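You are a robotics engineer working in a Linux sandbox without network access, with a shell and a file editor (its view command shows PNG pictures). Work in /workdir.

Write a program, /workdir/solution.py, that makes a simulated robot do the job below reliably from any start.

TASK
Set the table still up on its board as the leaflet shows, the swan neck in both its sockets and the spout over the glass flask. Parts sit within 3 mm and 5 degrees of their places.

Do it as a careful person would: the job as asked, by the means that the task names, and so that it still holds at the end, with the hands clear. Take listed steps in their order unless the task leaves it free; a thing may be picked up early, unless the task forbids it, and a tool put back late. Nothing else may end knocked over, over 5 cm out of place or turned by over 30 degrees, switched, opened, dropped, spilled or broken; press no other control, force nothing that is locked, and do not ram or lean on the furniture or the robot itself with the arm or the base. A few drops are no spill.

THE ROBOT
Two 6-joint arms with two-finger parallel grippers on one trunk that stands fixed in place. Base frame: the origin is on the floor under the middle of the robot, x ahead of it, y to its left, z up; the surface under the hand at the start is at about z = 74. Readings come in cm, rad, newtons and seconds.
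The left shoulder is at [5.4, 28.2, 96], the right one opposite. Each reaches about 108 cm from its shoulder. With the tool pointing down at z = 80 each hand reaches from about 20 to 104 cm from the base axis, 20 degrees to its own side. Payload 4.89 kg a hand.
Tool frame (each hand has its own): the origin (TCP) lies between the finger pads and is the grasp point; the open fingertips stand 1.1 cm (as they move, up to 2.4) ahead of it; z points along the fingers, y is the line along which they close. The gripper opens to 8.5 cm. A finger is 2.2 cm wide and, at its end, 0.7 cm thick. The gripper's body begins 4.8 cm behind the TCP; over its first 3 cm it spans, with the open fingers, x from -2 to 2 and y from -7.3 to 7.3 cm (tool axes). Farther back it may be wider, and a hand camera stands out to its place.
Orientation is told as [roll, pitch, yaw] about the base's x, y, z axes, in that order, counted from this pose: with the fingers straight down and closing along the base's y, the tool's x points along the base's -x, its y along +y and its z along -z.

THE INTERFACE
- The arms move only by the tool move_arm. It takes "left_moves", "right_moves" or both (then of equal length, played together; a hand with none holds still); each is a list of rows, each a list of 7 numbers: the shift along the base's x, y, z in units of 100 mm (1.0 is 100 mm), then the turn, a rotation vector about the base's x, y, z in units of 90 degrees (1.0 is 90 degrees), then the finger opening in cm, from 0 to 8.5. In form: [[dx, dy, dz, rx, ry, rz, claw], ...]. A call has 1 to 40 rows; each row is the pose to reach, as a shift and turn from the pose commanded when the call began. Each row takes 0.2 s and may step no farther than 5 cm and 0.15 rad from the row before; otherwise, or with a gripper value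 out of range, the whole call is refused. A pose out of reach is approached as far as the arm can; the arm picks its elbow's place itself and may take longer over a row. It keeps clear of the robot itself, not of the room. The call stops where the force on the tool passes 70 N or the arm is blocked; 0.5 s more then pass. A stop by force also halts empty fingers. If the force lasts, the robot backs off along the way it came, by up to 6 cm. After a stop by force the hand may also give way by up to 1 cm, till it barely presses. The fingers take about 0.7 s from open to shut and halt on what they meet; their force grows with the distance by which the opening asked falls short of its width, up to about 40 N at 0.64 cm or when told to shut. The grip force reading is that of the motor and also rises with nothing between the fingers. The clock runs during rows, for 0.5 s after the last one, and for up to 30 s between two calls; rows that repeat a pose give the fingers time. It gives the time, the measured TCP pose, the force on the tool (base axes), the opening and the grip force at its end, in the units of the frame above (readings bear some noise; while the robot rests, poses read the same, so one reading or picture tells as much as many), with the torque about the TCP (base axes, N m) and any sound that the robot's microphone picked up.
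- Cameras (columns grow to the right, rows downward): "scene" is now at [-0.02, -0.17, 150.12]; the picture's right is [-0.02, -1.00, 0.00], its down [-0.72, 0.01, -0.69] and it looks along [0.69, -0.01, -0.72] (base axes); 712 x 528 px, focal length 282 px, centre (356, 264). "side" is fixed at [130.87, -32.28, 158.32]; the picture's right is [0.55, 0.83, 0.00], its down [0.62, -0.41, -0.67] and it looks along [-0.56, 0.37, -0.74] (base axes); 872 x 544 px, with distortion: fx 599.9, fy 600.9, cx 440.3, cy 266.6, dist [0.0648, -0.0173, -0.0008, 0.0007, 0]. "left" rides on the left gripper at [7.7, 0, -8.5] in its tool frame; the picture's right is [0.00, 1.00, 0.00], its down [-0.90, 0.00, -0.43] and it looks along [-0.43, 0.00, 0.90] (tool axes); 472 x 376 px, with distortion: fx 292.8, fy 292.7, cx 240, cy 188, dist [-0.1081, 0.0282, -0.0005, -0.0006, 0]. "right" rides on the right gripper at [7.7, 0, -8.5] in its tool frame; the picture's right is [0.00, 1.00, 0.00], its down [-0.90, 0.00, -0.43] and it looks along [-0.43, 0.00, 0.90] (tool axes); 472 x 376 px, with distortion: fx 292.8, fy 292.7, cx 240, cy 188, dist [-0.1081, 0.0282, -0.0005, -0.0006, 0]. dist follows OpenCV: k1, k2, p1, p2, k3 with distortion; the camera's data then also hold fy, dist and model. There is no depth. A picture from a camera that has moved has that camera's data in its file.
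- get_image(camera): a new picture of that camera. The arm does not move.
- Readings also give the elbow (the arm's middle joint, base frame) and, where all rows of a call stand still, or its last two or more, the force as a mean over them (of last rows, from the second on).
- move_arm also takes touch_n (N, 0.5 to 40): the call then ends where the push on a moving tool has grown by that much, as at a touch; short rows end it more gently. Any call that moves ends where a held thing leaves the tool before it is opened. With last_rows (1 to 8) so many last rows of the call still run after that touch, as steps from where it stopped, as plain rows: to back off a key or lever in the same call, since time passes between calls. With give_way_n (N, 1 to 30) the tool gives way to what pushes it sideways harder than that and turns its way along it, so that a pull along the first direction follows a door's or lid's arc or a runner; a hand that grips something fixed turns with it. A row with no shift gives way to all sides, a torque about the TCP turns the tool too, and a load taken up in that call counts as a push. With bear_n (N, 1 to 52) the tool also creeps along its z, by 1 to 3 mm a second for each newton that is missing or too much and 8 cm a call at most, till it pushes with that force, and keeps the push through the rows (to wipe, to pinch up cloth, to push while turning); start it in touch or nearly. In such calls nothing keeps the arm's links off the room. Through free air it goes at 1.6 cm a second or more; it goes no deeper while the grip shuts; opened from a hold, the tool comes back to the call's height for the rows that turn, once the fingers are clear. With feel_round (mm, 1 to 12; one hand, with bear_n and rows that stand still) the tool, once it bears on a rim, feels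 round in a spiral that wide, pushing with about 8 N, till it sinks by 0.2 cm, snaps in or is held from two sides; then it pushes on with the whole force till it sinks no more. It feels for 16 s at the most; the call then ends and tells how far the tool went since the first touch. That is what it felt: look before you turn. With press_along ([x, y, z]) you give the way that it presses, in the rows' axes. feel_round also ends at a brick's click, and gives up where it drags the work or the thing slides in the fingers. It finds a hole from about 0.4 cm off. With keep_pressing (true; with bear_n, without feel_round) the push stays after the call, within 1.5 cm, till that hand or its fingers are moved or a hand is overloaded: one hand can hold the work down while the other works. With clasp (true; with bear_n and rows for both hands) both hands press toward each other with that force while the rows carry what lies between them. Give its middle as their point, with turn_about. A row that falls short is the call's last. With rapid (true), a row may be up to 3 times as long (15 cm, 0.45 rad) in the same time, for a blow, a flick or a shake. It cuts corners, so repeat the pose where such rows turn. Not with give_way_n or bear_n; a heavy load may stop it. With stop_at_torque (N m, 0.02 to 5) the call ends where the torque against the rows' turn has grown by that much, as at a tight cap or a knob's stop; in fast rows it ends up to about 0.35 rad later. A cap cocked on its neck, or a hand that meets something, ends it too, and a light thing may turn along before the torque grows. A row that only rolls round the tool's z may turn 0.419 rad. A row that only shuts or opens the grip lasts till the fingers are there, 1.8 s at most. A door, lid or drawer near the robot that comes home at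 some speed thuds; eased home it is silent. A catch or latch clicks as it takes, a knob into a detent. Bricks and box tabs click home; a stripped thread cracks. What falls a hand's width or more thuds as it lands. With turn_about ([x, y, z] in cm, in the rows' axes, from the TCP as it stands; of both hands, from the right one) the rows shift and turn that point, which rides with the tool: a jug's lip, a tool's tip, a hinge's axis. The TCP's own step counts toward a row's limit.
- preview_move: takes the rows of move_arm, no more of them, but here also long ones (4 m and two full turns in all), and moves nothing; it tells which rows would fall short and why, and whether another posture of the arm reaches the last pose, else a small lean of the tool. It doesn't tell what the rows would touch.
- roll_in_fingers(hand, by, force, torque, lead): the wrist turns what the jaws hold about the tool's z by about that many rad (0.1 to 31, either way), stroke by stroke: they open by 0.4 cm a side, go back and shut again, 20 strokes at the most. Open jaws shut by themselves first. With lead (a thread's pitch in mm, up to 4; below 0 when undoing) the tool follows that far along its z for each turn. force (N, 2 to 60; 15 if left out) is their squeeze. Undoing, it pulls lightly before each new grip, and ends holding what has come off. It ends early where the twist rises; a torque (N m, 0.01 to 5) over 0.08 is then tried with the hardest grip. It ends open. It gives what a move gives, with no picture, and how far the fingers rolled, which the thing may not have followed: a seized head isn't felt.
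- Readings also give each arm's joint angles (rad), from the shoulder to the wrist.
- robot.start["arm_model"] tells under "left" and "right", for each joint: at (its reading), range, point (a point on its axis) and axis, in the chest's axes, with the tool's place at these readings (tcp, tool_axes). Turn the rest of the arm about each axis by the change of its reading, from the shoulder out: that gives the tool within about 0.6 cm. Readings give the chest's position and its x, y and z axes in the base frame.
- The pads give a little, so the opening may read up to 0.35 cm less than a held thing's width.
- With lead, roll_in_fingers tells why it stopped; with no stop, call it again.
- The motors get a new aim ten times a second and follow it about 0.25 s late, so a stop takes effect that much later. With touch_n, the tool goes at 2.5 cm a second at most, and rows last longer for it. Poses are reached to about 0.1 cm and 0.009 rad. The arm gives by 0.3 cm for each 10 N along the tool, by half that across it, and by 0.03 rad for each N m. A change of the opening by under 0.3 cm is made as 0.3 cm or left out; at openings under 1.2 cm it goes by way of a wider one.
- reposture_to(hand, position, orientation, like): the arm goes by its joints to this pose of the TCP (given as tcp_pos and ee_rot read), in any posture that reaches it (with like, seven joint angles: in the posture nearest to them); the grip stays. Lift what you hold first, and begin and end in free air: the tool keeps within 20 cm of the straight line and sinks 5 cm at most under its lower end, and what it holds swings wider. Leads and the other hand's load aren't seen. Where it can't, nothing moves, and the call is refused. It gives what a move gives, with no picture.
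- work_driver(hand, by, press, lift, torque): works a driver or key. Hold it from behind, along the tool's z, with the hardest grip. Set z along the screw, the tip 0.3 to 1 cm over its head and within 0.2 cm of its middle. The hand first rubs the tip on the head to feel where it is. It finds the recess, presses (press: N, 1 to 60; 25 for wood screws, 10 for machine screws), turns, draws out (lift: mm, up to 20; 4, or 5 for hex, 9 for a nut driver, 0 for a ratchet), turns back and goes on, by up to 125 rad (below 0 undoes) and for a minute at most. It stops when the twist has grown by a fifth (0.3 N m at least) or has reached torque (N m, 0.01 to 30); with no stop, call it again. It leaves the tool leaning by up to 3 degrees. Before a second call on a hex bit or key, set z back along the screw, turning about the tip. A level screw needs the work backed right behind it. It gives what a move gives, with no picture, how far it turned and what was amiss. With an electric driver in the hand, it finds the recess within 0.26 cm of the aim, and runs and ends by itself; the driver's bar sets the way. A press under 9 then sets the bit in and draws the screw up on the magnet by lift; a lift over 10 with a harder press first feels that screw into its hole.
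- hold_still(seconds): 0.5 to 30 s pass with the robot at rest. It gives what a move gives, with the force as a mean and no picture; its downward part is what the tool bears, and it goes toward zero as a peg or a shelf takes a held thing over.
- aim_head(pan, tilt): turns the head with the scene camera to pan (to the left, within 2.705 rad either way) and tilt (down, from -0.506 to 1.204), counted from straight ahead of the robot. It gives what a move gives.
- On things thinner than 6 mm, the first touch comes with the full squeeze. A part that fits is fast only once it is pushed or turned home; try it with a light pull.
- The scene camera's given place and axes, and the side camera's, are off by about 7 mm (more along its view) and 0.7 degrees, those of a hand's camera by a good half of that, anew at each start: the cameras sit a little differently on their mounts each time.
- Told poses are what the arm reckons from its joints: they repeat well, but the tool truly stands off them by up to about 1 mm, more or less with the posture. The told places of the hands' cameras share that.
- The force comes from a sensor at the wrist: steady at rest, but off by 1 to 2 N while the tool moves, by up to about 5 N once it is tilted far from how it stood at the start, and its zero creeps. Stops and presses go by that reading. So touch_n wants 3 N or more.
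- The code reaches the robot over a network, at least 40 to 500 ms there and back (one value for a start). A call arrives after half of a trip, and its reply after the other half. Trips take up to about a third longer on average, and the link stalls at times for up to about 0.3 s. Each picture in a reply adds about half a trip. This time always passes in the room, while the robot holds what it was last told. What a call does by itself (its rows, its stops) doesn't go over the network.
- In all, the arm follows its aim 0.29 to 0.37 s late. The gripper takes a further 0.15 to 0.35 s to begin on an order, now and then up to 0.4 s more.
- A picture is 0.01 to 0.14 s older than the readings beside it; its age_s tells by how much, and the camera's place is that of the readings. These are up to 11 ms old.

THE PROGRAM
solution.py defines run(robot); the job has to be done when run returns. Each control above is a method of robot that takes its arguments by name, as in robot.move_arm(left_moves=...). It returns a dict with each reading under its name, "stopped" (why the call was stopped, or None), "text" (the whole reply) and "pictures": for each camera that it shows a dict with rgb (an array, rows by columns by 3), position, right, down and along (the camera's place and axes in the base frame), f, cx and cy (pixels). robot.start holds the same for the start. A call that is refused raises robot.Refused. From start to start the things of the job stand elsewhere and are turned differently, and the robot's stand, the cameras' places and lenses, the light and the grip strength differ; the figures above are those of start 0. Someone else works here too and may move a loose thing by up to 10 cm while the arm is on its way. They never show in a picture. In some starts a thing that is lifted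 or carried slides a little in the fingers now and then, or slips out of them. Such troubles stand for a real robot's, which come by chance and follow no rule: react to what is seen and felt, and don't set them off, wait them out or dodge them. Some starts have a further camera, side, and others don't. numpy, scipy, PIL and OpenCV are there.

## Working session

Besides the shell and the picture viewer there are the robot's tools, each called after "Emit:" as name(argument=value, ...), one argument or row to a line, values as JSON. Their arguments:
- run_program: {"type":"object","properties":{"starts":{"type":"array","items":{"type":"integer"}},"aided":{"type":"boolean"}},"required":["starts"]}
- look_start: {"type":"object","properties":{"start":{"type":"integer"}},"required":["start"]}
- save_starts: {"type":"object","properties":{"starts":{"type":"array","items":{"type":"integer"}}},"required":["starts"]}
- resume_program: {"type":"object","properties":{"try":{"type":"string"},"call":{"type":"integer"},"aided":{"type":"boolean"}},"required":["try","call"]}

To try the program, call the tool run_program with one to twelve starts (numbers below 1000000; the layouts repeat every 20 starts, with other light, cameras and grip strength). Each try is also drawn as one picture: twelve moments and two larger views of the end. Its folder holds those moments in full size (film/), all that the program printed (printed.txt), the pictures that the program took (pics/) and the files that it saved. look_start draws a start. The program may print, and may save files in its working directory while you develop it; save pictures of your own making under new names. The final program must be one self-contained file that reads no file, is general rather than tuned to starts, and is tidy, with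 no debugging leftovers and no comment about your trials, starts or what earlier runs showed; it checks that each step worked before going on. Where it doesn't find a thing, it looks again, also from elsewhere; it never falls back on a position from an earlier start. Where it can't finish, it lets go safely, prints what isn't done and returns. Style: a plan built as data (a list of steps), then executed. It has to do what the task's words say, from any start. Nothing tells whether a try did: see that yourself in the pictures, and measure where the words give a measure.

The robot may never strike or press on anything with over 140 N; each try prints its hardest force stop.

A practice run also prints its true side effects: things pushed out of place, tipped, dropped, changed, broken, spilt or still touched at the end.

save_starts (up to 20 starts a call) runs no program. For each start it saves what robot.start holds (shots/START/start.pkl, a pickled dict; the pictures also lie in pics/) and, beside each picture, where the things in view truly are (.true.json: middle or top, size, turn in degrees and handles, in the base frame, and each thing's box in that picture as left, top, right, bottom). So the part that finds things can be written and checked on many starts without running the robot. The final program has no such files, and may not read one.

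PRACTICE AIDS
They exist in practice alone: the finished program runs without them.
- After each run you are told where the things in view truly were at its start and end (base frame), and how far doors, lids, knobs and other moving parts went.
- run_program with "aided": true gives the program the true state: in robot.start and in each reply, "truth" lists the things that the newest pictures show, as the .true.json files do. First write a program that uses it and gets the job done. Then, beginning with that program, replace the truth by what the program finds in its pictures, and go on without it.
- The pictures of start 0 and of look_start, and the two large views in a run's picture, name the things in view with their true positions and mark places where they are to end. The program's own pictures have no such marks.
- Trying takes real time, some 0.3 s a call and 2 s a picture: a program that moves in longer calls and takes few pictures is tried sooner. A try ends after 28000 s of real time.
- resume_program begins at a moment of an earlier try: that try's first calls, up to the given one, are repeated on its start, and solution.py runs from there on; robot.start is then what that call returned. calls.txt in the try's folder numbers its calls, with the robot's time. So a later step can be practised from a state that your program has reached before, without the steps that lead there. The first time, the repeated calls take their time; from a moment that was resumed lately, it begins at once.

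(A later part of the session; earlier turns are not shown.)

```bash
cd /workdir; cat src/g_job.py
```

```text
# ---------------------------------------------------------------- the plan

# seat: where the part ends, in the frame of its base. on: the parts that take it.
# hover: the height from which it is let down. aside: how far along the board it stays off until then.
# caught: the height over its seat below which the part is surely inside what takes it.
Step = namedtuple("Step", "part seat on hover aside caught base", defaults=("board",))

PLAN = [
    Step("burner", (-8, 0, 1.8), (), 2.0, 0, 0.25),
    Step("trivet", (-8, 0, 1.8), (), 2.0, 0, 0.3),
    Step("boiler", (-8, 0, 5.7), ("trivet",), 2.5, 0, 0.35),
    Step("sieve", (-8, 0, 11.1), ("boiler",), 3.2, 0, 0.6),
    Step("column", (-8, 0, 11.7), ("boiler",), 2.5, 0, 0.5),
    Step("dome", (-8, 0, 15.7), ("column",), 2.5, 0, 0.5),
    Step("flask", (11, 0, 1.8), (), 0.7, 0.7, 0.25),
    Step("cooler", (5, 0, 7.8), (), 2.5, 0, 0.25),
    Step("neck", (-1.5, 0, 15.6), ("dome", "cooler"), 2.7, 0, 0.6),
]
BACK_ON_REST = Step("neck", (0, 0, NECK_ON_REST), (), 2.7, 0, 0.6, "rest")
STEPS = {step.part: step for step in PLAN}
PARTS = list(STEPS)
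MOST_SHIFT, MOST_TURN = 0.3, np.radians(5)

# Where each hand looks from: beyond the table's near edge, to its own side, and its yaw in degrees.
SURVEYS = [[(12, 42, 0), (12, 14, 0), (36, 12, 0), (24, 8, 90), (32, 26, 160), (36, 42, 0), (24, 48, -90)],
           [(6, 30, -40), (6, 4, 30), (24, 4, -40), (18, 24, 60), (20, 36, 130), (44, 24, 40), (40, 40, -50)]]
SURVEY_Z = 108.0

# Shifts along and across the fingers and turns about the vertical, tried three at a time where a part won't go in.
NUDGES = [[(0, 0, 0), (0.3, 0, 0), (-0.3, 0, 0)], [(0, 0, 0), (0, 0.25, 0), (0, -0.25, 0)],
          [(0, 0, 0), (0, 0, 0.035), (0, 0, -0.035)]]
# How far a part may have slid down and turned in the fingers, and its play about such a guess.
SLIDES, TWISTS = (0, 0.4, 0.8, 1.2, 1.6), (-0.1, -0.05, 0, 0.05, 0.1)
USUAL_PLAY = (0.1, 0.04, 0.4, 0.005, 0.03, 0.005)
PLAY = {"trivet": (0.15, 0.1, 0.4, 0.03, 0.05, 0.08), "cooler": (0.1, 0.04, 0.4, 0.005, 0.03, 0.08)}
MOST_TRIES, MOST_REPEATS = 14, 6


class Load:
    """A part in an arm's fingers; `held` is its pose in the tool's frame, `source` the pose it was taken from."""

    def __init__(self, arm, name, frame, view, things):
        self.arm, self.name, self.held = arm, name, inverse(arm.tool) @ frame
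        self.source, self.things, self.slid = frame, things, False
        self.remember(view)

    @property
    def frame(self):
        return self.arm.tool @ self.held

    @property
    def balls(self):
        points = skin_of({self.name: self.held})[::3]
        return np.c_[points, np.full(len(points), 0.2)]

    def measure(self, views, guesses, reaches=CLOSE):
        """The best match of the part in the views, fitted from guesses of its pose in the tool's frame."""
        name, tool, matches = self.name, self.arm.tool, []
        pivot = pose((*self.frame[:2, 3], top_of(name, self.frame) - 1)) @ self.arm.across
        leeway = Leeway(pivot, np.array(PLAY.get(name, USUAL_PLAY)))
        for guess in guesses:
            things = {**self.things, name: tool @ guess}
            things.update(fit(views, things, {name: leeway}, reaches))
            matches.append(match(views, things, name))
        best = max(matches, key=lambda found: found.edges)
        return best._replace(frame=inverse(tool) @ best.frame)

    def remember(self, view):
        """Keeps how the part shows in the hand's own camera while its pose is known."""
        self.seen = self.measure([view], [self.held])

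    def follow(self, views):
        """Corrects the part's pose if the views show that it has moved in the fingers."""
        if len(views) == 1:
            return self.follow_slide(views[0])
        kept = settled(views, self.things, self.name, [self.frame], CLOSE[2:], height=1.0, lean=0.3)
        found = refined(views, self.things, self.name, self.frame, self.arm.tool[:3, 3])
        if found.evidence > kept.evidence + 20:
            self.held, self.slid = inverse(self.arm.tool) @ found.frame, True
            self.remember(views[0])

    def follow_slide(self, view):
        """The same from the hand's own camera alone, by how the part showed in it before."""
        slides = [inverse(self.arm.tool) @ raised(self.frame, -slide) for slide in SLIDES]
        seen, other = self.measure([view], [self.held]), self.measure([view], slides, WIDE)
        seen = other if other.edges > 1.14 * seen.edges else seen
        if self.name in PLAY:
            other = self.measure([view], [seen.frame @ spun(twist) for twist in TWISTS])
            seen = other if other.edges > 1.03 * seen.edges else seen
        slide = seen.frame @ inverse(self.seen.frame)
        points, normals, *_ = view.edges(self.name, {self.name: view.tool @ self.seen.frame}, 1.5)
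        shifts = view.project(carry(view.tool @ slide @ inverse(view.tool), points)) - view.project(points)
        if np.percentile(np.abs((shifts * normals).sum(1)), 98) > 4:
            self.held, self.seen, self.slid = slide @ self.held, seen, True


class Job:
    def __init__(self, robot):
        self.robot = robot
        self.arms = [Arm(robot, hand) for hand in HANDS]
        self.cameras = {name: Camera() for name in (*HANDS, "scene")}
        self.surveys = itertools.cycle(SURVEYS)
        self.things, self.sights, self.missing, self.done = {}, {}, {}, []
        self.tries, self.seatings, self.troubles = Counter(), Counter(), Counter()
        self.table = self.load = None

    # ------------------------------------------------------------ moving

    def other(self, arm):
        return self.arms[arm is self.arms[0]]

    def travel(self, arm, tool):
        self.park(self.other(arm))
        way = Space(self.things, self.table).way(arm, arm.drawn_in(tool), self.load.balls if self.load else ())
        if way is None:
            raise Trouble("there is no clear way")
        if not arm.follow(way):
            raise Trouble("the arm did not arrive")

    def park(self, arm):
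        if not arm.parked:
            arm.rise_to(SURVEY_Z)
            arm.swing(arm.berth, 8.5)

    def past_helper(self, move):
        """Makes a move with the load, and again with the other arm parked if it fell short without a touch."""
        arm = self.load.arm
        if not move() and not arm.reading["stopped"]:
            self.park(self.other(arm))
            move()

    # ------------------------------------------------------------ looking

    def look(self, arm):
        picture = self.robot.get_image(camera=arm.hand)["pictures"][arm.hand]
        return View(picture, self.cameras[arm.hand], arm.tool, arm.opening)

    def sweep(self):
        """Pictures of the whole table from the head and both hands."""
        for arm in self.arms:
            self.park(arm)
        views = [View(self.robot.get_image(camera="scene")["pictures"]["scene"], self.cameras["scene"])]
        near, stations = Chart(views).table()[0, 0], next(self.surveys)
        for arm in self.arms:
            for ahead, aside, yaw in stations:
                arm.swing(tool_pose((near + ahead, aside * arm.side, SURVEY_Z), np.radians(yaw) * arm.side))
                views.append(self.look(arm))
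            self.park(arm)
        return views

    def look_round(self, spot):
        """Pictures of a spot from three sides."""
        arm = min(self.arms, key=lambda one: np.linalg.norm(one.foot[:2] - spot[:2]) - 20 * (one.aim[2, 3] < SURVEY_Z))
        self.park(self.other(arm))
        heading, views = np.arctan2(*(spot - arm.foot)[1::-1]), []
        height = max(TABLE_Z + 24, spot[2] + 14, *[top_of(name, self.things[name]) + 6 for name in self.done])
        for yaw in heading + np.radians([0, 80, -80]):
            tool = tool_pose((*(spot[:2] - 6 * np.array([np.cos(yaw), np.sin(yaw)])), height), yaw)
            with suppress(Trouble):
                self.travel(arm, tool)
            arm.set_claw(8.5)
            views.append(self.look(arm))
        return views

    def survey(self):
        views = []
        for _ in SURVEYS:
            views += self.sweep()
            self.things = recognise(views, PARTS)
            if all(name in self.things for name in ("board", *PARTS)):
                break
        self.table = Chart(views).table()
        for name, frame in self.things.items():
            self.sights[name] = best_views([view for view in views if view.tool is not None], frame[:3, 3], 3)
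        self.missing = {name: None for name in ("board", *PARTS) if name not in self.things}

    def miss(self, name):
        """Notes that a thing has to be looked for before anything else is done."""
        self.missing[name] = self.things[name][:3, 3]
        if name in self.done:
            self.done.remove(name)

    def refind(self, name, view, most=1.5):
        """Measures a thing anew where it was."""
        before, others = self.things[name], without(self.things, name)
        found = settled([view], others, name, [before])
        off = apart(name, found.frame, before)
        if off > most or not borne_out([view], {**others, name: found.frame}, name, 0.25 if toppled(before) else 0.33):
            raise Trouble(f"the {name} is not where it was")
        self.sights[name] = (self.sights[name][-5:] if off < 0.5 else []) + [view]
        start = before if off < 0.5 else found.frame
        self.things.update(fit(self.sights[name], {**others, name: start}, {name: standing(name, start)}, CLOSE))

    def search(self, name):
        """Looks for a thing round the spot where it was last, then all over the table."""
        spot, found, views = self.missing[name], {}, []
        if spot is not None:
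            views = self.look_round(spot)
            bounds = np.clip([spot[:2] - 30, spot[:2] + 30], self.table[0] - 3, self.table[1] + 3)
            found = self.at_seat(name, spot, views) or self.locate(name, views, *bounds)
        if name not in found:
            views = self.sweep()[1:]
            found = self.locate(name, views, self.table[0] - 3, self.table[1] + 3)
        if name not in found:
            raise Trouble(f"the {name} is nowhere to be seen")
        if name == "board":
            found.update({part: found[name] @ inverse(self.things[name]) @ self.things[part] for part in self.done})
        self.things.update(found)
        if name in MARKS:
            self.things[name] = aim_mark(views, self.things, name)
        self.sights[name] = best_views(views, found[name][:3, 3], 3)
        del self.missing[name]
        if name in STEPS and self.misfit(STEPS[name]) < min(0.85 + 0.1 * self.seatings[name], 1.3):
            self.done.append(name)

    def locate(self, name, views, *bounds):
        """Finds a thing standing clear of the others, or else a part as it has fallen."""
        chart, others = Chart(views, *bounds), without(self.things, *self.missing)
        if name == "board":
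            return identify(chart, without(others, *self.done), [name], least=0.15)
        found = identify_neck(chart, without(others, "rest")) if name == "neck" else identify(chart, others, [name], 0.45)
        if name not in found:
            found.update(identify_fallen(Chart(views, *bounds, on_wood=True), {**others, **found}, name))
        return found

    def at_seat(self, name, spot, views):
        """Finds a part that was last near its seat there, and measures the board in the same views."""
        board = self.things.get("board")
        if name not in STEPS or gap_xy(pose(spot), board @ pose(STEPS[name].seat)) > 4:
            return {}
        seat, others = pose(STEPS[name].seat), without(self.things, name)
        found = fit(views, {**others, name: board @ seat}, {"board": standing("board", board, 0.3, 0.02)})
        seen = find_seated(views, {**others, **found}, name, [found["board"] @ seat])
        return {**found, name: seen.frame} if min(seen.edges, seen.crown) > 0.3 else {}

    def misfit(self, step):
        """How far a part is from its seat, as a share of what is allowed."""
        off, fold = inverse(self.things["board"] @ pose(step.seat)) @ self.things[step.part], KINDS[step.part].fold
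        turn = np.hypot(wrapped(yaw_of(off), 2 * np.pi / fold) if fold else 0, lean_of(off))
        return max(np.linalg.norm(off[:3, 3]) / MOST_SHIFT, turn / MOST_TURN)

    def watch(self):
        """Measures the held part anew and gives the pictures. The neck is also seen from its side by the other hand."""
        arm, helper = self.load.arm, self.other(self.load.arm)
        if self.load.name == "neck" and helper.parked:
            tool = viewpoint(helper, arm, Space(self.things, self.table), self.load.frame)
            if tool is not None:
                helper.swing(tool)
                arm.rest()
        views = [self.look(one) for one in ((arm,) if helper.parked else (arm, helper))]
        self.load.follow(views)
        return views

    # ------------------------------------------------------------ handling

    def goal(self, step):
        """A part's seat: between where its base has it and where the parts that take it stand."""
        goal = self.things[step.base] @ pose(step.seat)
        if step.on:
            middles = np.array([self.things[name][:2, 3] for name in step.on])
            goal[:2, 3] += 0.6 * (middles.mean(0) - goal[:2, 3])
            if len(middles) == 2:
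                goal = goal @ spun(0.6 * wrapped(np.arctan2(*(middles[1] - middles[0])[::-1]) - yaw_of(goal)))
        return goal

    def lifts(self, step):
        """The ways into and out of a part's seat, as shifts from it."""
        heights = np.r_[np.linspace(0, step.hover, 3), step.hover + np.array([0.8, 1.6, 2.4, 3.5])]
        straight = heights[:, None] * UP
        return np.r_[straight, straight[2:] + step.aside * self.things["board"][:3, 0]] if step.aside else straight

    def approach(self, step):
        """Brings a hand over the part and makes sure of the part's place. Gives the move, and if it is the last."""
        name = step.part
        move, last = next_move(self.arms, self.table, self.things, name, self.goal(step), self.lifts(step))
        if move is None:
            raise Trouble(f"no grip brings the {name} to its place")
        arm, hold = move.arm, inverse(self.things[name]) @ move.take
        for clear in (4.9,) if toppled(self.things[name]) else (15.4, 4.9):
            take = self.things[name] @ hold
            above = raised(take, top_of(name, self.things[name]) + clear - take[2, 3])
            if Space(self.things, self.table).clearance(arm, above, hand_balls(round(arm.opening, 1))) < 1:
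                arm.set_claw(move.width + OPEN_TO_TAKE)
            self.travel(arm, above)
            self.refind(name, self.look(arm))
        return move._replace(take=self.things[name] @ hold), last

    def take(self, name, move):
        arm = move.arm
        arm.go(raised(move.take, arm.aim[2, 3] - move.take[2, 3]), move.width + OPEN_TO_TAKE)
        above = arm.aim
        try:
            if not arm.go(move.take, step=0.5, touch_n=5):
                if not toppled(self.things[name]) or np.linalg.norm((arm.tool - move.take)[:3, 3]) > 0.4:
                    raise Trouble(f"the fingers met something at the {name}")
                arm.go(raised(arm.aim, 0.2))
            self.refind(name, self.look(arm), 0.6)
            arm.set_claw(0)
            if abs(arm.opening - move.width) > 0.45:
                raise Trouble(f"the fingers missed the {name}")
        except Trouble:
            arm.set_claw(move.width + OPEN_TO_TAKE)
            arm.go(above, step=1)
            raise
        view, frame = self.look(arm), self.things.pop(name)
        turns = name in ("trivet", "neck") or toppled(frame)
        squeeze = Leeway(pose(arm.tool[:3, 3]) @ arm.across, np.array([0.01, 0.2, 0, 0, 0, 0.08 * turns]))
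        reaches = (15, 12, *WIDE) if name == "trivet" or toppled(frame) else CLOSE
        frame = fit([view], {**self.things, name: frame}, {name: squeeze}, reaches)[name]
        self.load, arm.gripped = Load(arm, name, frame, view, self.things), arm.opening
        if not arm.go(raised(arm.aim, 2), step=0.6):
            raise Trouble(f"the {name} does not come up")

    def easiest(self, frames):
        """Of the tool poses that have the held part at one of these poses, the safest, or else the last."""
        arm, tools = self.load.arm, np.array(frames) @ inverse(self.load.held)
        ways = np.stack([pose(lift) @ tools for lift in STRAIGHT], 1)
        risks = Space(self.things, self.table).risks(arm, ways, [round(arm.opening + OPEN_TO_LEAVE, 1)])
        costs = strains(arm, ways) + risks
        return tools[costs.argmin() if np.isfinite(costs).any() else -1]

    def tool_for(self, goal, leave):
        """The tool pose that has the held part at the goal, turned about as the pose `leave` has it."""
        turn, fold = yaw_of(leave @ self.load.held) - yaw_of(goal), KINDS[self.load.name].fold
        turn -= wrapped(turn, 2 * np.pi / fold) if fold else 0
        return goal @ spun(turn) @ inverse(self.load.held)

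    def line_up(self, step):
        """Measures the held part and what it goes on in the same pictures."""
        views = self.watch()
        things = {**self.things, step.part: self.load.frame}
        leeways = {name: standing(name, things[name], 0.4, 0.02) for name in (step.base, *step.on)}
        for name, frame in fit(views, things, leeways, CLOSE).items():
            found = match(views, {**things, name: frame}, name)
            if found.points > 60 and found.edges < 0.2:
                self.miss(name)
                raise Trouble(f"the {name} is not where it was")
            self.things[name] = between(things[name], frame, 0.6 if apart(name, frame, things[name]) < 0.4 else 1)

    def lower(self, tool):
        """Lets the part down till it rests, and presses it home if that is above the tool pose."""
        arm = self.load.arm
        self.past_helper(lambda: arm.follow(line(arm.aim, raised(tool, -0.8), 0.12, eased=False), touch_n=4))
        arm.rest()
        for _ in range(5):
            before = arm.tool[2, 3]
            if before < tool[2, 3] + 0.12:
                break
            arm.follow([arm.aim] * 10, bear_n=5, give_way_n=1.5, press_along=[0, 0, -1])
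            if arm.tool[2, 3] > before - 0.04:
                break

    def let_go(self, frame):
        """Opens the fingers on a part that rests at this pose, and lifts the hand off it."""
        arm, name, source = self.load.arm, self.load.name, self.load.source
        opening, self.load, arm.gripped = arm.gripped + OPEN_TO_LEAVE, None, None
        self.things[name], self.sights[name] = frame, []
        arm.set_claw(opening)
        self.park(self.other(arm))
        if toppled(source):
            arm.go(arm.aim @ pose(-3 * UP), step=0.6)
        arm.rise_to(top_of(name, frame) + 5, 1.2)

    def hover(self, step, leave, nudge=(0, 0, 0)):
        """Brings the part over its seat. Gives the tool pose that seats it."""
        load, arm = self.load, self.load.arm
        if gap_xy(load.frame, self.goal(step)) > 3 or toppled(load.frame):
            first = pose(step.aside * self.things["board"][:3, 0] + (step.hover + 3 * toppled(load.source)) * UP)
            self.travel(arm, first @ self.tool_for(self.goal(step), leave))
        for _ in range(5):
            self.line_up(step)
            tool = self.tool_for(pose(carry(arm.across, (*nudge[:2], 0))) @ self.goal(step) @ spun(nudge[2]), leave)
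            off = max(gap_xy(tool, arm.tool), 5 * np.linalg.norm(turn_between(tool, arm.tool)))
            if off > 0.8:
                self.park(self.other(arm))
            self.past_helper(lambda: arm.go(raised(tool, step.hover), step=0.5))
            if off < 0.15:
                return tool
        raise Trouble(f"the {step.part} does not stay over its seat")

    def seat(self, step, leave):
        load, arm, is_neck = self.load, self.load.arm, step.part == "neck"
        self.seatings[step.part] += 1
        for nudge in NUDGES[(self.seatings[step.part] - 1) % len(NUDGES)]:
            self.lower(self.hover(step, leave, nudge))
            self.watch()
            goal = self.goal(step)
            high = (load.frame - goal)[2, 3]
            if -0.45 < (apart("neck", load.frame, goal) if is_neck else high) < step.caught:
                self.let_go(set_upright(load.frame, goal[2, 3]))
                return self.inspect(step, arm, load.slid or abs(high) > 0.18 or is_neck)
            arm.go(raised(arm.aim, step.hover - min(high, 1)), step=0.5)
        raise Trouble(f"the {step.part} does not go in")

    def inspect(self, step, arm, doubtful):
        """Counts a part as done if one picture leaves no doubt; else it is to be looked at from all sides."""
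        name, view = step.part, self.look(arm)
        self.things.update(fit([view], self.things, {name: standing(name, self.things[name], 0.2, 0.03)}, CLOSE))
        if doubtful or self.misfit(step) > 0.75 or not borne_out([view], self.things, name, 0.35):
            self.miss(name)
        else:
            self.done.append(name)

    def put_down(self, frames):
        """Sets the held part down at the safest of these poses, to be looked at anew."""
        load, tool = self.load, self.easiest(frames)
        rests = places_aside(self.table, without(self.things, *self.missing), "neck") if load.name == "neck" else []
        if rests and apart("neck", tool @ load.held, rests[0]) < 1.5:
            tool = self.hover(BACK_ON_REST, tool)
        else:
            self.travel(load.arm, raised(tool, 2.5))
        self.lower(tool)
        self.let_go(load.frame)
        self.miss(load.name)

    def unload(self):
        """Empties the hand after a step has gone wrong."""
        load = self.load
        if load.arm.lost_hold:
            self.let_go(load.frame)
            self.missing[load.name] = self.things.pop(load.name)[:3, 3] * [1, 1, 0] + UP * TABLE_Z
        else:
            self.put_down([*places_aside(self.table, self.things, load.name), load.source])

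    # ------------------------------------------------------------ the whole job

    def do(self, step):
        try:
            move, last = self.approach(step)
            self.take(step.part, move)
        except Trouble:
            if not self.load:
                self.miss(step.part)
            raise
        if last:
            self.seat(step, move.leave)
        else:
            self.put_down([move.goal])

    def review(self):
        """Looks the finished still over, and counts no part as done that plainly doesn't show at its seat."""
        views = self.look_round(self.things["board"][:3, 3])
        for name in list(self.done):
            seen = match(views, self.things, name)
            if seen.points > 150 and seen.edges < 0.2:
                self.done.remove(name)

    def advance(self):
        """Does what is due next. Tells whether there is more to do."""
        step = next((step for step in PLAN if step.part not in self.done), None)
        if self.load:
            self.unload()
        elif self.missing:
            self.search("board" if "board" in self.missing else next(iter(self.missing)))
        elif step and self.tries[step.part] < MOST_TRIES:
            self.tries[step.part] += 1
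            self.do(step)
        else:
            return False
        return True

    def work(self):
        """Goes through the plan, and on after troubles unless the same one keeps coming back."""
        self.survey()
        while max(self.troubles.values(), default=0) < MOST_REPEATS:
            try:
                if not self.advance():
                    return self.review()
            except (Trouble, self.robot.Refused) as trouble:
                print(f"Setback: {trouble}.")
                self.troubles[len(self.done), str(trouble)] += 1

    def wind_up(self):
        """Empties the hands, takes them out of the way and tells what is not done."""
        with suppress(Trouble, self.robot.Refused):
            if self.load:
                self.unload()
        if load := self.load:
            load.arm.gripped, drop = load.arm.opening, skin_of({load.name: load.frame})[:, 2].min() - TABLE_Z
            with suppress(Trouble):
                self.lower(raised(load.arm.aim, -drop))
            self.let_go(load.frame)
        for arm in self.arms:
            self.park(arm)
        undone = [name for name in PARTS if name not in self.done]
        print(f"Not in place: {', '.join(undone)}." if undone else "The still is set up.")


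def run(robot):
    job = Job(robot)
    try:
        job.work()
    except Exception as error:
        print(f"Stopped by {error!r}.")
    job.wind_up()
```

```bash
cd /workdir; cat src/d_wfind.py
```

```text
# ---------------------------------------------------------------- finding and measuring

CELL = 0.5
LEVEL = 1.5
WIDE, CLOSE = (9, 7, 5, 4, 3, 3, 2, 1.5), (5, 4, 3, 2, 1.5, 1.5)

# How a thing may differ from its guess: spreads of three shifts and three turns in the anchor's frame.
Leeway = namedtuple("Leeway", "anchor spreads")


def standing(name, frame, shift=2.0, turn=0.3, height=0.02, lean=0.0):
    turn = 0.0 if KINDS[name].fold == 0 and lean_of(frame) < 0.3 else turn
    return Leeway(pose(frame[:3, 3]), np.array([shift, shift, height, lean, lean, turn]))


def twist_rows(frame, points, gradients):
    """How the pixel offsets change as the points are shifted and turned in the given frame."""
    return np.c_[gradients @ frame[:3, :3], np.cross(points - frame[:3, 3], gradients) @ frame[:3, :3]]


def fit(views, things, leeways, reaches=WIDE, learn=False):
    """Lays the edges of the things with a leeway on those in the views. Gives their poses.

    With learn, the cameras' mounts are corrected along with them.
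    """
    cameras = list({id(view.camera): view.camera for view in views}.values()) if learn else []
    slots = {key: slice(6 * index, 6 * index + 6) for index, key in enumerate([*leeways, *cameras])}
    scales = np.concatenate([leeway.spreads for leeway in leeways.values()] + [np.ones(6)] * len(cameras))
    prior = block_diag(np.eye(6 * len(leeways)), *[camera.certainty for camera in cameras])
    state, placed, mounts = np.zeros(len(scales)), dict(things), [camera.mount for camera in cameras]
    for reach in reaches:
        normal, pull = prior.copy(), -prior @ state
        for view, name in itertools.product(views, leeways):
            if not (paired := view.edges(name, placed, reach)):
                continue
            points, normals, offsets, trust = paired
            pixels = view.project(points)
            weights = 0.2 * trust / (1 + (2 * offsets / reach) ** 2) ** 2
            gradients = np.stack([((view.project(points + 1e-3 * axis) - pixels) * normals).sum(1) * 1e3
                                  for axis in np.eye(3)], 1)
            rows = np.zeros((len(points), len(state)))
            rows[:, slots[name]] = twist_rows(placed[name] @ inverse(things[name]) @ leeways[name].anchor,
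                                              points, gradients)
            if learn:
                rows[:, slots[view.camera]] = -twist_rows(view.frame, points, gradients)
            rows *= scales
            normal += rows.T @ (rows * weights[:, None])
            pull += rows.T @ (weights * offsets)
        state += np.linalg.solve(normal, pull)
        moves = {key: pose(*np.split((state * scales)[slot], 2)) for key, slot in slots.items()}
        for name, (anchor, _) in leeways.items():
            placed[name] = anchor @ moves[name] @ inverse(anchor) @ things[name]
        for camera, mount in zip(cameras, mounts):
            camera.mount = mount @ moves[camera]
    for camera in cameras:
        doubt = np.linalg.inv(normal)[slots[camera], slots[camera]]
        camera.certainty = np.linalg.inv(doubt + np.diag(np.repeat([0.01, 0.0003], 3) ** 2))
    return {name: placed[name] for name in leeways}


class Match(namedtuple("Match", "frame edges crown inside outside points")):
    """How well views bear out a thing at a pose: its edges, those of its upper part, its colour, its surroundings."""

    @property
    def score(self):
        return self.edges * ramp(self.inside, -0.3, 0.7) * ramp(self.outside, 0.2, 0.9)

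    @property
    def evidence(self):
        return (self.edges - 0.4) * self.points


def agreement(offsets, trust):
    return np.sqrt(trust) * np.exp(-0.5 * (offsets / 0.9) ** 2)


def match(views, things, name):
    shape, frame = SHAPES[name], things[name]
    index = shape.sparse[shape.stuff[shape.sparse] != UNSEEN]
    index = index[::1 + len(index) // 300]
    skin, outward = carry(frame, (shape.points + 0.1 * shape.normals)[index]), shape.normals[index] @ frame[:3, :3].T
    edges, crown, inside, outside = ([np.zeros(0)] for _ in range(4))
    for view in views:
        if not (paired := view.edges(name, things, 1.5)):
            continue
        points, normals, offsets, trust = paired
        edges.append(agreement(offsets, trust))
        crown.append(edges[-1][points[:, 2] > 0.6 * skin[:, 2].max() + 0.4 * skin[:, 2].min()])
        seen = view.within(view.project(skin)) & ((outward * unit(view.frame[:3, 3] - skin)).sum(1) > 0.35)
        seen[seen] = view.shows(skin[seen], things)
        columns, rows = np.round(view.project(skin[seen])).astype(int).T
        inside.append(view.stuffs[rows, columns, shape.stuff[index[seen]]])
        beyond = view.project(points) + 2.5 * normals
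        beyond = beyond[view.shows(view.points_at(beyond, 100), things)]
        if len(beyond):
            outside.append(1 - sample(view.stuffs, beyond[None])[0, :, shape.stuff[0]])
    edges, crown, inside, outside = map(np.concatenate, (edges, crown, inside, outside))
    return Match(frame, edges.sum() / (len(edges) + 5), crown.sum() / (len(crown) + 3), inside.sum() / (len(inside) + 2),
                 (outside.sum() + 2) / (len(outside) + 2), len(edges))


def best_views(views, point, most):
    """The views that show a point from nearest, with the hand out of the way."""
    ring = point + 3 * np.array([[1, 0, 0], [-1, 0, 0], [0, 1, 0], [0, -1, 0], [0, 0, 1]])
    merits = [(view.within(view.project(ring)) & ~view.behind_fingers(ring)).mean() ** 2
              / np.linalg.norm(view.frame[:3, 3] - point) for view in views]
    return [views[index] for index in np.argsort(merits)[::-1][:most] if merits[index] > 0]


class Chart:
    """What the views show above each spot of the table, level by level."""

    def __init__(self, views, low=(25, -75), high=(130, 75), on_wood=False):
        self.views, self.on_wood, self.levels = views, on_wood, {}
        self.spots = np.stack(np.meshgrid(*[np.arange(a, b, CELL) for a, b in zip(low, high)], [TABLE_Z],
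                                          indexing="ij"), -1)[:, :, 0]

    def level(self, index):
        if index not in self.levels:
            total = np.zeros((*self.spots.shape[:2], UNSEEN + 1), np.float32)
            for view in self.views:
                pixels = view.project(self.spots + UP * index * LEVEL)
                total += sample(view.stuffs, pixels) * view.within(pixels)[..., None]
            self.levels[index] = np.moveaxis(total / (total[..., -1:] + 0.15), 2, 0).copy()
        return self.levels[index]

    def table(self):
        """The table top's lowest and highest x and y."""
        labels, _ = ndimage.label(ndimage.binary_opening(self.level(0)[TABLE] > 0.5, iterations=3))
        top = labels == 1 + np.bincount(labels.ravel(), minlength=2)[1:].argmax()
        ends = []
        for mask, marks in ((top.T, self.spots[:, 0, 0]), (top, self.spots[0, :, 1])):
            runs = np.array([marks[row][[0, -1]] for row in mask if row.sum() > 40] or [marks[[0, -1]]])
            ends.append((np.percentile(runs[:, 0], 35), np.percentile(runs[:, 1], 65)))
        return np.array(ends).T

    def votes(self, name, stance):
        """For each spot, how much it looks as if the thing stood there with bare table round it."""
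        shape = SHAPES[name]
        points, stuff = carry(stance, shape.points[shape.sparse]), shape.stuff[shape.sparse]
        half = int(np.abs(points[:, :2]).max() / CELL) + 7
        cells = np.round(points[:, :2] / CELL).astype(int) + half
        levels = np.round(points[:, 2] / LEVEL).astype(int)
        voting = (stuff != UNSEEN) & ((shape.normals[shape.sparse] @ stance[2, :3]) > -0.5)
        weights = shape.weights * voting / (shape.weights @ voting)
        inside = 0
        for level, kind in set(zip(levels[voting], stuff[voting])):
            kernel, chosen = np.zeros((2 * half + 1,) * 2, np.float32), (levels == level) & (stuff == kind)
            np.add.at(kernel, tuple(cells[chosen].T), weights[chosen])
            inside = inside + cv2.filter2D(self.level(level)[kind], -1, kernel, borderType=cv2.BORDER_CONSTANT)
        if TABLE in stuff:
            return inside
        bare = np.ones((2 * half + 1,) * 2, bool)
        bare[tuple(cells[voting].T)] = False
        distance = ndimage.distance_transform_edt(ndimage.binary_opening(bare, iterations=2, border_value=1)) * CELL
        ring = ((distance > 0.6) & (distance < 2.2)).astype(np.float32)
        ground = np.minimum(self.level(0)[TABLE] + self.level(1)[WOOD] * self.on_wood, 1)
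        around = cv2.filter2D(ground, -1, ring / ring.sum(), borderType=cv2.BORDER_CONSTANT)
        return inside * (0.15 + around)

    def guesses(self, name, stance=np.eye(4), turns=None):
        """Spots where a thing may stand in the given way, best first, each as its likeliest poses."""
        if turns is None:
            fold = KINDS[name].fold if lean_of(stance) < 0.3 else 1
            turns = np.radians(np.arange(0, 360 / fold, 5 if SHAPES[name].radius > 9 else 10) if fold else [0])
        stances = [spun(turn) @ stance for turn in turns]
        votes = np.stack([self.votes(name, turned) for turned in stances])
        best = votes.max(0)
        peaks = np.argwhere((best == ndimage.maximum_filter(best, 9)) & (best > max(0.5 * best.max(), 0.08)))
        for row, column in peaks[np.argsort(-best[tuple(peaks.T)])]:
            window = np.s_[max(row - 2, 0):row + 3, max(column - 2, 0):column + 3]
            near, spots = votes[:, window[0], window[1]].reshape(len(turns), -1), self.spots[window].reshape(-1, 3)
            tops = near.max(1)
            ways = np.flatnonzero((tops == ndimage.maximum_filter(tops, 5, mode="wrap")) & (tops > 0.85 * tops.max()))
            yield [pose(spots[near[way].argmax()]) @ stances[way] for way in ways[np.argsort(-tops[ways])][:5]]


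def settled(views, things, name, guesses, reaches=WIDE, **spreads):
    """The best match of a thing, fitted from each of the guesses."""
    views, matches = best_views(views, carry(guesses[0], SHAPES[name].middle), 4), []
    for guess in guesses:
        placed = {**things, name: guess}
        placed.update(fit(views, placed, {name: standing(name, guess, **spreads)}, reaches))
        matches.append(match(views, placed, name))
    return max(matches, key=lambda found: found.evidence)


def refined(views, things, name, frame, pivot):
    """The best match of a thing near a pose, fitted again and again from small shifts and turns about a point."""
    chance, anchor, best = np.random.default_rng(0), pose(pivot), None
    for _ in range(4):
        jolts = [pose(*chance.normal(0, [[0.35], [0.11]], (2, 3))) for _ in range(10)]
        guesses = [frame] + [anchor @ jolt @ inverse(anchor) @ frame for jolt in jolts]
        found = settled(views, things, name, guesses, (11, *WIDE), height=1.0, lean=0.3)
        if best and found.evidence < best.evidence + 3:
            break
        best, frame = found, found.frame
    return best


def lookalikes(name, frame):
    """The poses in which a thing looks the same."""
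    steps = KINDS[name].fold or 24
    return np.array([frame @ spun(2 * np.pi * step / steps) for step in range(steps)])


def skin_of(things, fine=False):
    skins = [carry(frame, SHAPES[name].points[SHAPES[name].fine if fine else SHAPES[name].sparse])
             for name, frame in things.items()]
    return np.concatenate([np.zeros((0, 3)), *skins])


def top_of(name, frame):
    return skin_of({name: frame})[:, 2].max()


def apart(name, first, second):
    """How far any point of a thing lies apart in two poses."""
    return np.linalg.norm(skin_of({name: first}) - skin_of({name: second}), axis=1).max()


def without(things, *names):
    return {name: frame for name, frame in things.items() if name not in names}


def overlaps(name, frame, things):
    """Whether a thing at this pose would share its footprint with one of the things."""
    others = skin_of(things)
    gaps, _ = cKDTree(others[others[:, 2] > TABLE_Z + 0.1, :2]).query(skin_of({name: frame})[:, :2])
    return (gaps < 0.5).mean() > 0.2


def identify(chart, things, names, least=0.22):
    """Finds the named things upright on the spots that the known things leave free; surest first."""
    options = []
    for name in names:
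        spots = (poses for poses in itertools.islice(chart.guesses(name), 25) if not overlaps(name, poses[0], things))
        options += [(name, settled(chart.views, things, name, poses)) for poses in itertools.islice(spots, 5)]
    found = {}
    for name, option in sorted(options, key=lambda pair: -pair[1].score):
        if name not in found and option.score > least and not overlaps(name, option.frame, {**things, **found}):
            found[name] = option.frame
    return found


@lru_cache
def stances_of(name):
    """The likeliest poses in which a part can rest on a flat top at the origin."""
    shape, stances = SHAPES[name], [np.eye(4)]
    middle = shape.points[shape.fine].mean(0)
    planes = ConvexHull(shape.points[shape.sparse] - middle).equations
    feet = -planes[:, :3] * planes[:, 3:]
    stable = planes[(feet @ planes[:, :3].T + planes[:, 3]).max(1) < 0.02]
    for *down, depth in stable[np.argsort(-stable[:, 3])]:
        ups = np.array([stance[2, :3] for stance in stances])
        if down[2] < 0.7 and (lookalikes(name, np.eye(4))[:, :3, :3] @ down @ ups.T).min() > -np.cos(0.5):
            turn = pose(turn=Rotation.align_vectors([-UP], [down])[0].as_rotvec())
            stances.append(pose(-depth * UP) @ turn @ pose(-middle))
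    return stances[:5]


def beyond_board(board, points):
    """How far points lie outside the board's outline."""
    return (np.abs(carry(inverse(board), points)[..., :2]) - (14.5, 6.5)).max(-1)


def neck_guesses(chart, things):
    """Poses of the neck along which the views show copper that none of the things accounts for."""
    spots = chart.spots[:, :, None] + np.arange(0, 28, CELL)[:, None] * UP
    known = skin_of({name: frame for name, frame in things.items() if SHAPES[name].stuff[0] == METAL}, fine=True)
    total = 0
    for view in chart.views:
        free, pixels = np.ones(view.size[::-1], np.float32), view.project(known)
        free[tuple(np.round(pixels[view.within(pixels)]).astype(int).T[::-1])] = 0
        layers = np.dstack([ramp(view.stuffs[..., METAL], 0.4, 0.9), view.stuffs[..., UNSEEN]])
        pixels = view.project(spots.reshape(len(spots), -1, 3))
        total += sample(layers * cv2.erode(free, np.ones((5, 5)))[..., None], pixels) * view.within(pixels)[..., None]
    copper = np.pad((total[..., 0] / (total[..., 1] + 0.4)).reshape(spots.shape[:3]) ** 2, 20)
    copper = ndimage.maximum_filter(copper, 2) + copper
    middle = np.mean(NECK_RUN, 0)
    turns = Rotation.random(6000, random_state=0).as_matrix()
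    offsets = np.round((NECK_LINE - middle) @ turns.transpose(0, 2, 1) / CELL).astype(int) @ (np.array(copper.strides) // copper.itemsize)
    options = []
    for seed in np.argsort(-copper.ravel())[:1500]:
        scores = copper.ravel()[seed + offsets].mean(1)
        place = spots[0, 0, 0] + CELL * (np.array(np.unravel_index(seed, copper.shape)) - 20)
        options.append((scores.max(), pose(place, Rotation.from_matrix(turns[scores.argmax()]).as_rotvec()) @ pose(-middle)))
    chosen = []
    for _, frame in sorted(options, key=lambda option: -option[0]):
        if len(chosen) < 12 and all(apart("neck", frame, other) > 1.5 for other in chosen):
            chosen.append(frame)
    return [[frame] for frame in chosen]


def bedded(views, things, name, frame):
    """A part's pose laid flat on the table in its nearest stance, unless the views speak against that."""
    middle, ups = carry(frame, SHAPES[name].middle), [frame[:3, :3] @ stance[2, :3] for stance in stances_of(name)]
    turn = Rotation.align_vectors([UP], [max(ups, key=lambda up: up[2])])[0].as_rotvec()
    level = pose(middle, turn) @ pose(-middle) @ frame
    level = raised(level, TABLE_Z - skin_of({name: level}, fine=True)[:, 2].min())
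    if apart(name, level, frame) > 1.4:
        return frame
    flat, free = settled(views, things, name, [level]), match(views, {**things, name: frame}, name)
    return flat.frame if flat.edges > 0.85 * free.edges else frame


def identify_fallen(chart, things, name):
    """Finds a part in any pose on the table or the board, by edges that the other things don't account for."""
    views, solid = chart.views, cKDTree(skin_of(without(things, "board"), fine=True))
    known = [cKDTree(np.concatenate([np.zeros((1, 2))] + [view.project(paired[0]) for other in things
                                                          if (paired := view.edges(other, things, 0.5))]))
             for view in views]

    def possible(frame, give):
        skin = skin_of({name: frame})
        floor = TABLE_Z + BOARD_TOP * (beyond_board(things["board"], skin) < -give)
        return (solid.query(skin)[0] < 0.3).mean() < 0.12 and (skin[:, 2] - floor).min() > -0.6

    def evidence(frame):
        total = 0
        for view, tree in zip(views, known):
            if paired := view.edges(name, {**things, name: frame}, 1.5):
                total += (agreement(*paired[2:]) - 0.3)[tree.query(view.project(paired[0]))[0] > 2].sum()
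        return total

    guesses = neck_guesses(chart, things) if name == "neck" else []
    for stance, height in () if guesses else itertools.product(stances_of(name), (0, BOARD_TOP)):
        spots = (poses[:3] for poses in chart.guesses(name, raised(stance, height)) if possible(poses[0], 2)
                 and not (height and beyond_board(things["board"], carry(poses[0], SHAPES[name].middle)) > 1.5))
        guesses += itertools.islice(spots, 4)
    options = [settled(views, things, name, poses, (13, 11, *WIDE), height=0.5, lean=0.15) for poses in guesses]
    merits = [evidence(option.frame) * ramp(option.score, 0, 0.3) * possible(option.frame, 0.5) for option in options]
    if max(merits, default=0) < 40:
        return {}
    frame = options[np.argmax(merits)].frame
    if name == "neck":
        frame = refined(views, things, name, frame, carry(frame, SHAPES[name].middle)).frame
    return {name: bedded(views, things, name, frame)}


def askew(name, seat):
    """Ways in which a part may sit badly: the neck leaning in its sockets, another part caught on a rim."""
    if name == "neck":
        high, low = np.add(NECK_ENDS, 1.2 * UP)
        return [seat @ pose(low, unit(high - low) * lean) @ pose(-low) for lean in (-0.24, -0.12, 0.12, 0.24)]
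    return [raised(seat, 0.8) @ pose(turn=0.3 * spun(way)[:3, 0]) for way in np.radians(range(0, 360, 60))]


def find_seated(views, things, name, seats):
    """The best match of a part at one of the seats: upright, or askew where that shows clearly better."""
    upright = settled(views, things, name, seats, shift=0.7, turn=0.1)
    guesses = [frame for seat in seats for frame in (seat, *askew(name, seat))]
    leaning = settled(views, things, name, guesses, shift=0.7, turn=0.1, height=0.4, lean=0.1)
    return leaning if leaning.edges > 1.15 * upright.edges else upright


def identify_neck(chart, things):
    """Finds the pipe rest, and the neck if it stands on it."""
    found = identify(chart, things, ["rest"])
    if found:
        turned = [found["rest"] @ spun(turn) for turn in (0, np.pi)]
        neck = find_seated(chart.views, things, "neck", [raised(rest, NECK_ON_REST) for rest in turned])
        if neck.score > 0.3:
            rest = min(turned, key=lambda frame: np.linalg.norm(turn_between(frame, neck.frame)))
            found = {"rest": rest, "neck": neck.frame}
    return found


def mark_match(views, things, name, frame):
    return match(views, {**things, name: frame, MARKS[name]: frame}, MARKS[name])


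def aim_mark(views, things, name):
    """A part's pose, turned about its axis till its mark lies where the views show it."""
    views, half = best_views(views, things[name][:3, 3], 6), 180 // KINDS[name].fold
    turned = [things[name] @ spun(turn) for turn in np.radians(range(-half, half, 2))]
    return max((mark_match(views, things, name, frame) for frame in turned), key=lambda found: found.evidence).frame


def borne_out(views, things, name, least):
    """Whether the views show a thing's edges at its pose, those of its mark too."""
    if name in MARKS and (mark := mark_match(views, things, name, things[name])).points > 20 and mark.edges < 0.25:
        return False
    return match(views, things, name).edges > least


def recognise(views, parts):
    """Finds the things on the table, and corrects the cameras' mounts by them."""
    found = identify(Chart(views), {}, ["board", "boiler", "trivet"], least=0.1)
    if not found:
        return found
    found = fit(views, found, {name: standing(name, frame) for name, frame in found.items()}, learn=True)
    chart = Chart(views)
    for guess, *_ in itertools.islice(chart.guesses("leaflet", turns=np.radians(np.arange(-135, -45, 3))), 1):
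        found.update(fit(views, {"leaflet": guess}, {"leaflet": standing("leaflet", guess)}, (14, 12, 9, 7, 5, 3)))
    found.update(identify_neck(chart, found))
    found.update(identify(chart, found, [name for name in parts if name not in (*found, "neck")]))
    leeways = {name: standing(name, frame, 0.5, 0.05) for name, frame in without(found, "leaflet").items()}
    near = [view for view in views if view.tool is not None]
    for camera in {view.camera for view in near}:
        camera.certainty = Camera().certainty
        fit([view for view in near if view.camera is camera], found, leeways, CLOSE, learn=True)
    found.update(fit(near, found, leeways, CLOSE[2:]))
    found.update({name: aim_mark(near, found, name) for name in MARKS if name in found})
    return found
```

```bash
cd /workdir; cat src/a_geom.py src/e_arm.py
```

```text
import itertools
from collections import Counter, namedtuple
from contextlib import suppress
from functools import cached_property, lru_cache

import cv2
import numpy as np
from scipy import ndimage
from scipy.interpolate import PchipInterpolator
from scipy.linalg import block_diag
from scipy.spatial import ConvexHull, cKDTree
from scipy.spatial.transform import Rotation

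# Lengths are in cm, angles in rad. A pose is a 4 x 4 matrix.

TABLE_Z = 74.0
UP = np.array([0.0, 0.0, 1.0])
HANDS = ("left", "right")


def pose(place=(0, 0, 0), turn=(0, 0, 0)):
    frame = np.eye(4)
    frame[:3, :3] = Rotation.from_rotvec(turn).as_matrix()
    frame[:3, 3] = place
    return frame


def spun(angle):
    return pose(turn=UP * angle)


def raised(frame, height):
    return pose(UP * height) @ frame


def inverse(frame):
    back = np.eye(4)
    back[:3, :3] = frame[:3, :3].T
    back[:3, 3] = -frame[:3, :3].T @ frame[:3, 3]
    return back


def carry(frame, points):
    return np.asarray(points, float) @ frame[:3, :3].T + frame[:3, 3]


def unit(vectors):
    return vectors / np.maximum(np.linalg.norm(vectors, axis=-1, keepdims=True), 1e-9)


def turn_between(first, second):
    return Rotation.from_matrix(second[:3, :3] @ first[:3, :3].T).as_rotvec()


def between(first, second, share):
    frame = pose(turn=share * turn_between(first, second)) @ first
    frame[:3, 3] = first[:3, 3] + share * (second - first)[:3, 3]
    return frame


def yaw_of(frame):
    return np.arctan2(frame[1, 0], frame[0, 0])


def lean_of(frame):
    return np.arccos(np.clip(frame[2, 2], -1, 1))


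def set_upright(frame, height):
    return pose((*frame[:2, 3], height), UP * yaw_of(frame))


def wrapped(angle, period=2 * np.pi):
    return (angle + period / 2) % period - period / 2


def gap_xy(first, second):
    return np.linalg.norm(first[:2, 3] - second[:2, 3])




# ---------------------------------------------------------------- arms

DOWNWARD = np.diag([-1.0, 1.0, -1.0, 1.0])
MOST_ROWS = 40
HAND_EYE = (7.7, 0, -8.5)
LINK_RADII = np.array([5.0, 5.0, 5.5, 5.0, 5.0, 5.5, 6.0, 8.0])
Posture = namedtuple("Posture", "stretch slack roll outward links")


class Trouble(Exception):
    """Something did not go as planned."""


def tool_pose(place, yaw=0.0, tilt=0.0):
    """The tool pointing down, tilted ahead (away from its camera) and then turned."""
    return pose(place, UP * yaw) @ pose(turn=(0, -tilt, 0)) @ DOWNWARD


def line(start, end, step=3.5, turn=0.11, spin=0.0, eased=True):
    """Poses on the way from start to end; spin tells which way round the vertical to go."""
    rest = turn_between(start, spun(-spin) @ end)
    shift = end[:3, 3] - start[:3, 3]
    size = max(np.linalg.norm(shift) / step, (abs(spin) + np.linalg.norm(rest)) / turn)
    rows = max(1, int(np.ceil(size)))
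    speeds = np.r_[0.3, 0.65, np.ones(rows - 1), 0.65, 0.3] if eased and rows > 1 else np.ones(rows)
    way = []
    for share in np.cumsum(speeds) / speeds.sum():
        tool = spun(share * spin) @ pose(turn=share * rest) @ start
        tool[:3, 3] = start[:3, 3] + share * shift
        way.append(tool)
    return way


class Arm:
    """One arm: what it can reach, what it last read, and the calls that move it."""

    def __init__(self, robot, hand):
        self.robot, self.hand, self.reading = robot, hand, robot.start
        model = robot.start["arm_model"][hand]
        point, axis = np.array(model["point"]), np.array(model["axis"])
        self.foot = point[0] + robot.start["chest position"]
        self.side = np.sign(point[0, 1])
        self.offset = (point[5] - point[0]) @ axis[1]
        self.upper, self.fore = (np.linalg.norm(np.cross(point[b] - point[a], axis[1])) for a, b in ((1, 3), (3, 4)))
        self.wrist = abs((point[6] - point[5]) @ axis[5])
        self.flange = abs((point[5] - model["tcp"]) @ axis[6])
        self.limits = np.array(model["range"])[[1, 3, 4, 6]]
        self.aim, self.claw, self.gripped = self.tool, 8.5, None

    @property
    def tool(self):
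        turn = Rotation.from_euler("xyz", self.reading[f"{self.hand}_ee_rot"]).as_rotvec()
        return pose(self.reading[f"{self.hand}_tcp_pos"], turn) @ DOWNWARD

    @property
    def across(self):
        """The turn about the vertical that lays the y axis along the line in which the fingers close."""
        return spun(np.arctan2(self.tool[1, 1], self.tool[0, 1]) - np.pi / 2)

    @property
    def opening(self):
        return self.reading[f"{self.hand}_grip_width"]

    @property
    def berth(self):
        return tool_pose((38, 62 * self.side, 112))

    @property
    def parked(self):
        return gap_xy(self.aim, self.berth) < 3

    @property
    def lost_hold(self):
        return self.gripped is not None and (self.opening < self.gripped - 0.6
                                             or "left the tool" in (self.reading["stopped"] or ""))

    def posture(self, tools):
        """For tool poses: cm left to full stretch, rad left to a joint's limit, and where the links lie."""
        ahead, along = -tools[..., :3, 0], tools[..., :3, 2]
        hub = tools[..., :3, 3] - self.flange * along - self.foot
        span = np.maximum(np.hypot(hub[..., 0], hub[..., 1]), abs(self.offset) + 1)
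        heading = np.arctan2(hub[..., 1], hub[..., 0]) - np.arcsin(self.offset / span)
        outward = np.stack([np.cos(heading), np.sin(heading), 0 * heading], -1)
        normal = np.cross(UP, outward)
        crank = unit(np.cross(along, normal))
        knuckle = hub - self.wrist * crank
        far, high = (knuckle * outward).sum(-1), knuckle[..., 2]
        length = np.hypot(far, high)
        bend = np.arccos(np.clip((length ** 2 - self.upper ** 2 - self.fore ** 2) / (2 * self.upper * self.fore), -1, 1))
        lift = np.arctan2(far, high) - np.arctan2(self.fore * np.sin(bend), self.upper + self.fore * np.cos(bend))
        pitch = lift + bend + np.arctan2(crank[..., 2], (crank * outward).sum(-1))
        roll = np.arctan2((np.cross(ahead, crank) * along).sum(-1), (ahead * crank).sum(-1))
        joints = np.stack([lift, bend, pitch, roll], -1)
        slack = np.minimum(joints - self.limits[:, 0], self.limits[:, 1] - joints).min(-1)
        slack = np.minimum(slack, 0.8 - np.abs((along * normal).sum(-1)))
        elbow = self.upper * (np.sin(lift)[..., None] * outward + np.cos(lift)[..., None] * UP)
        forearm_end = knuckle - self.offset * normal
        links = [knuckle, (knuckle + forearm_end) / 2] + [forearm_end + share * (elbow - forearm_end)
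                                                          for share in (0, 0.2, 0.4, 0.6, 0.8, 1)]
        return Posture(self.upper + self.fore - length, slack, roll, outward, np.stack(links, -2) + self.foot)

    def body(self, tools, balls):
        """The centres and radii of balls that ride with the tool and of those that fill the arm's links."""
        centres = np.einsum("...ij,nj->...ni", tools[..., :3, :3], balls[:, :3]) + tools[..., None, :3, 3]
        return np.concatenate([centres, self.posture(tools).links], -2), np.r_[balls[:, 3], LINK_RADII]

    def drawn_in(self, tools, spare=0.9):
        """The same poses, those out of reach drawn toward the shoulder."""
        tools = np.array(tools)
        for _ in range(4):
            posture = self.posture(tools)
            tools[..., :3, 3] -= posture.outward * np.maximum(spare - posture.stretch, 0)[..., None]
        return tools

    def spin_between(self, start, end):
        """The turn about the vertical from start to end that the last joint can follow."""
        posture = self.posture(np.array([start, end]))
        headings = np.arctan2(posture.outward[:, 1], posture.outward[:, 0])
        rough = np.diff(posture.roll + headings)[0]
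        twist = Rotation.from_rotvec(turn_between(start, end)).as_quat()
        return rough + wrapped(2 * np.arctan2(twist[2], twist[3]) - rough)

    def follow(self, way, claw=None, **options):
        """Plays the poses. Tells whether the tool got to the last one without a stop."""
        self.claw = self.claw if claw is None else float(np.clip(claw, 0, 8.5))
        for first in range(0, len(way), MOST_ROWS):
            batch = way[first:first + MOST_ROWS]
            rows = [[*((tool[:3, 3] - self.aim[:3, 3]) / 10).tolist(),
                     *(turn_between(self.aim, tool) / (np.pi / 2)).tolist(), self.claw] for tool in batch]
            self.reading = self.robot.move_arm(**{f"{self.hand}_moves": rows}, **options)
            arrived = (not self.reading["stopped"] and np.linalg.norm((self.tool - batch[-1])[:3, 3]) < 0.6
                       and np.linalg.norm(turn_between(batch[-1], self.tool)) < 0.04)
            self.aim = between(batch[-1], self.tool, 0.3 if arrived and "bear_n" not in options else 1)
            if self.lost_hold:
                raise Trouble("it slipped out of the fingers")
            if not arrived:
                return False
        return True

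    def go(self, tool, claw=None, step=3.5, **options):
        return self.follow(line(self.aim, tool, step, spin=self.spin_between(self.aim, tool)), claw, **options)

    def arc_to(self, tool):
        """The way through free air to a pose, or as near to it as the arm reaches."""
        return self.drawn_in(line(self.aim, tool, 4.5, 0.13, self.spin_between(self.aim, tool)), 2)

    def swing(self, tool, claw=None):
        self.follow(self.arc_to(tool), claw)

    def rise_to(self, height, step=2.0):
        if height > self.aim[2, 3] + 0.3:
            self.follow(self.drawn_in(line(self.aim, raised(self.aim, height - self.aim[2, 3]), step)))

    def rest(self):
        self.reading = self.robot.hold_still(seconds=0.5)

    def set_claw(self, opening):
        self.follow([self.aim], opening)
        self.rest()
```

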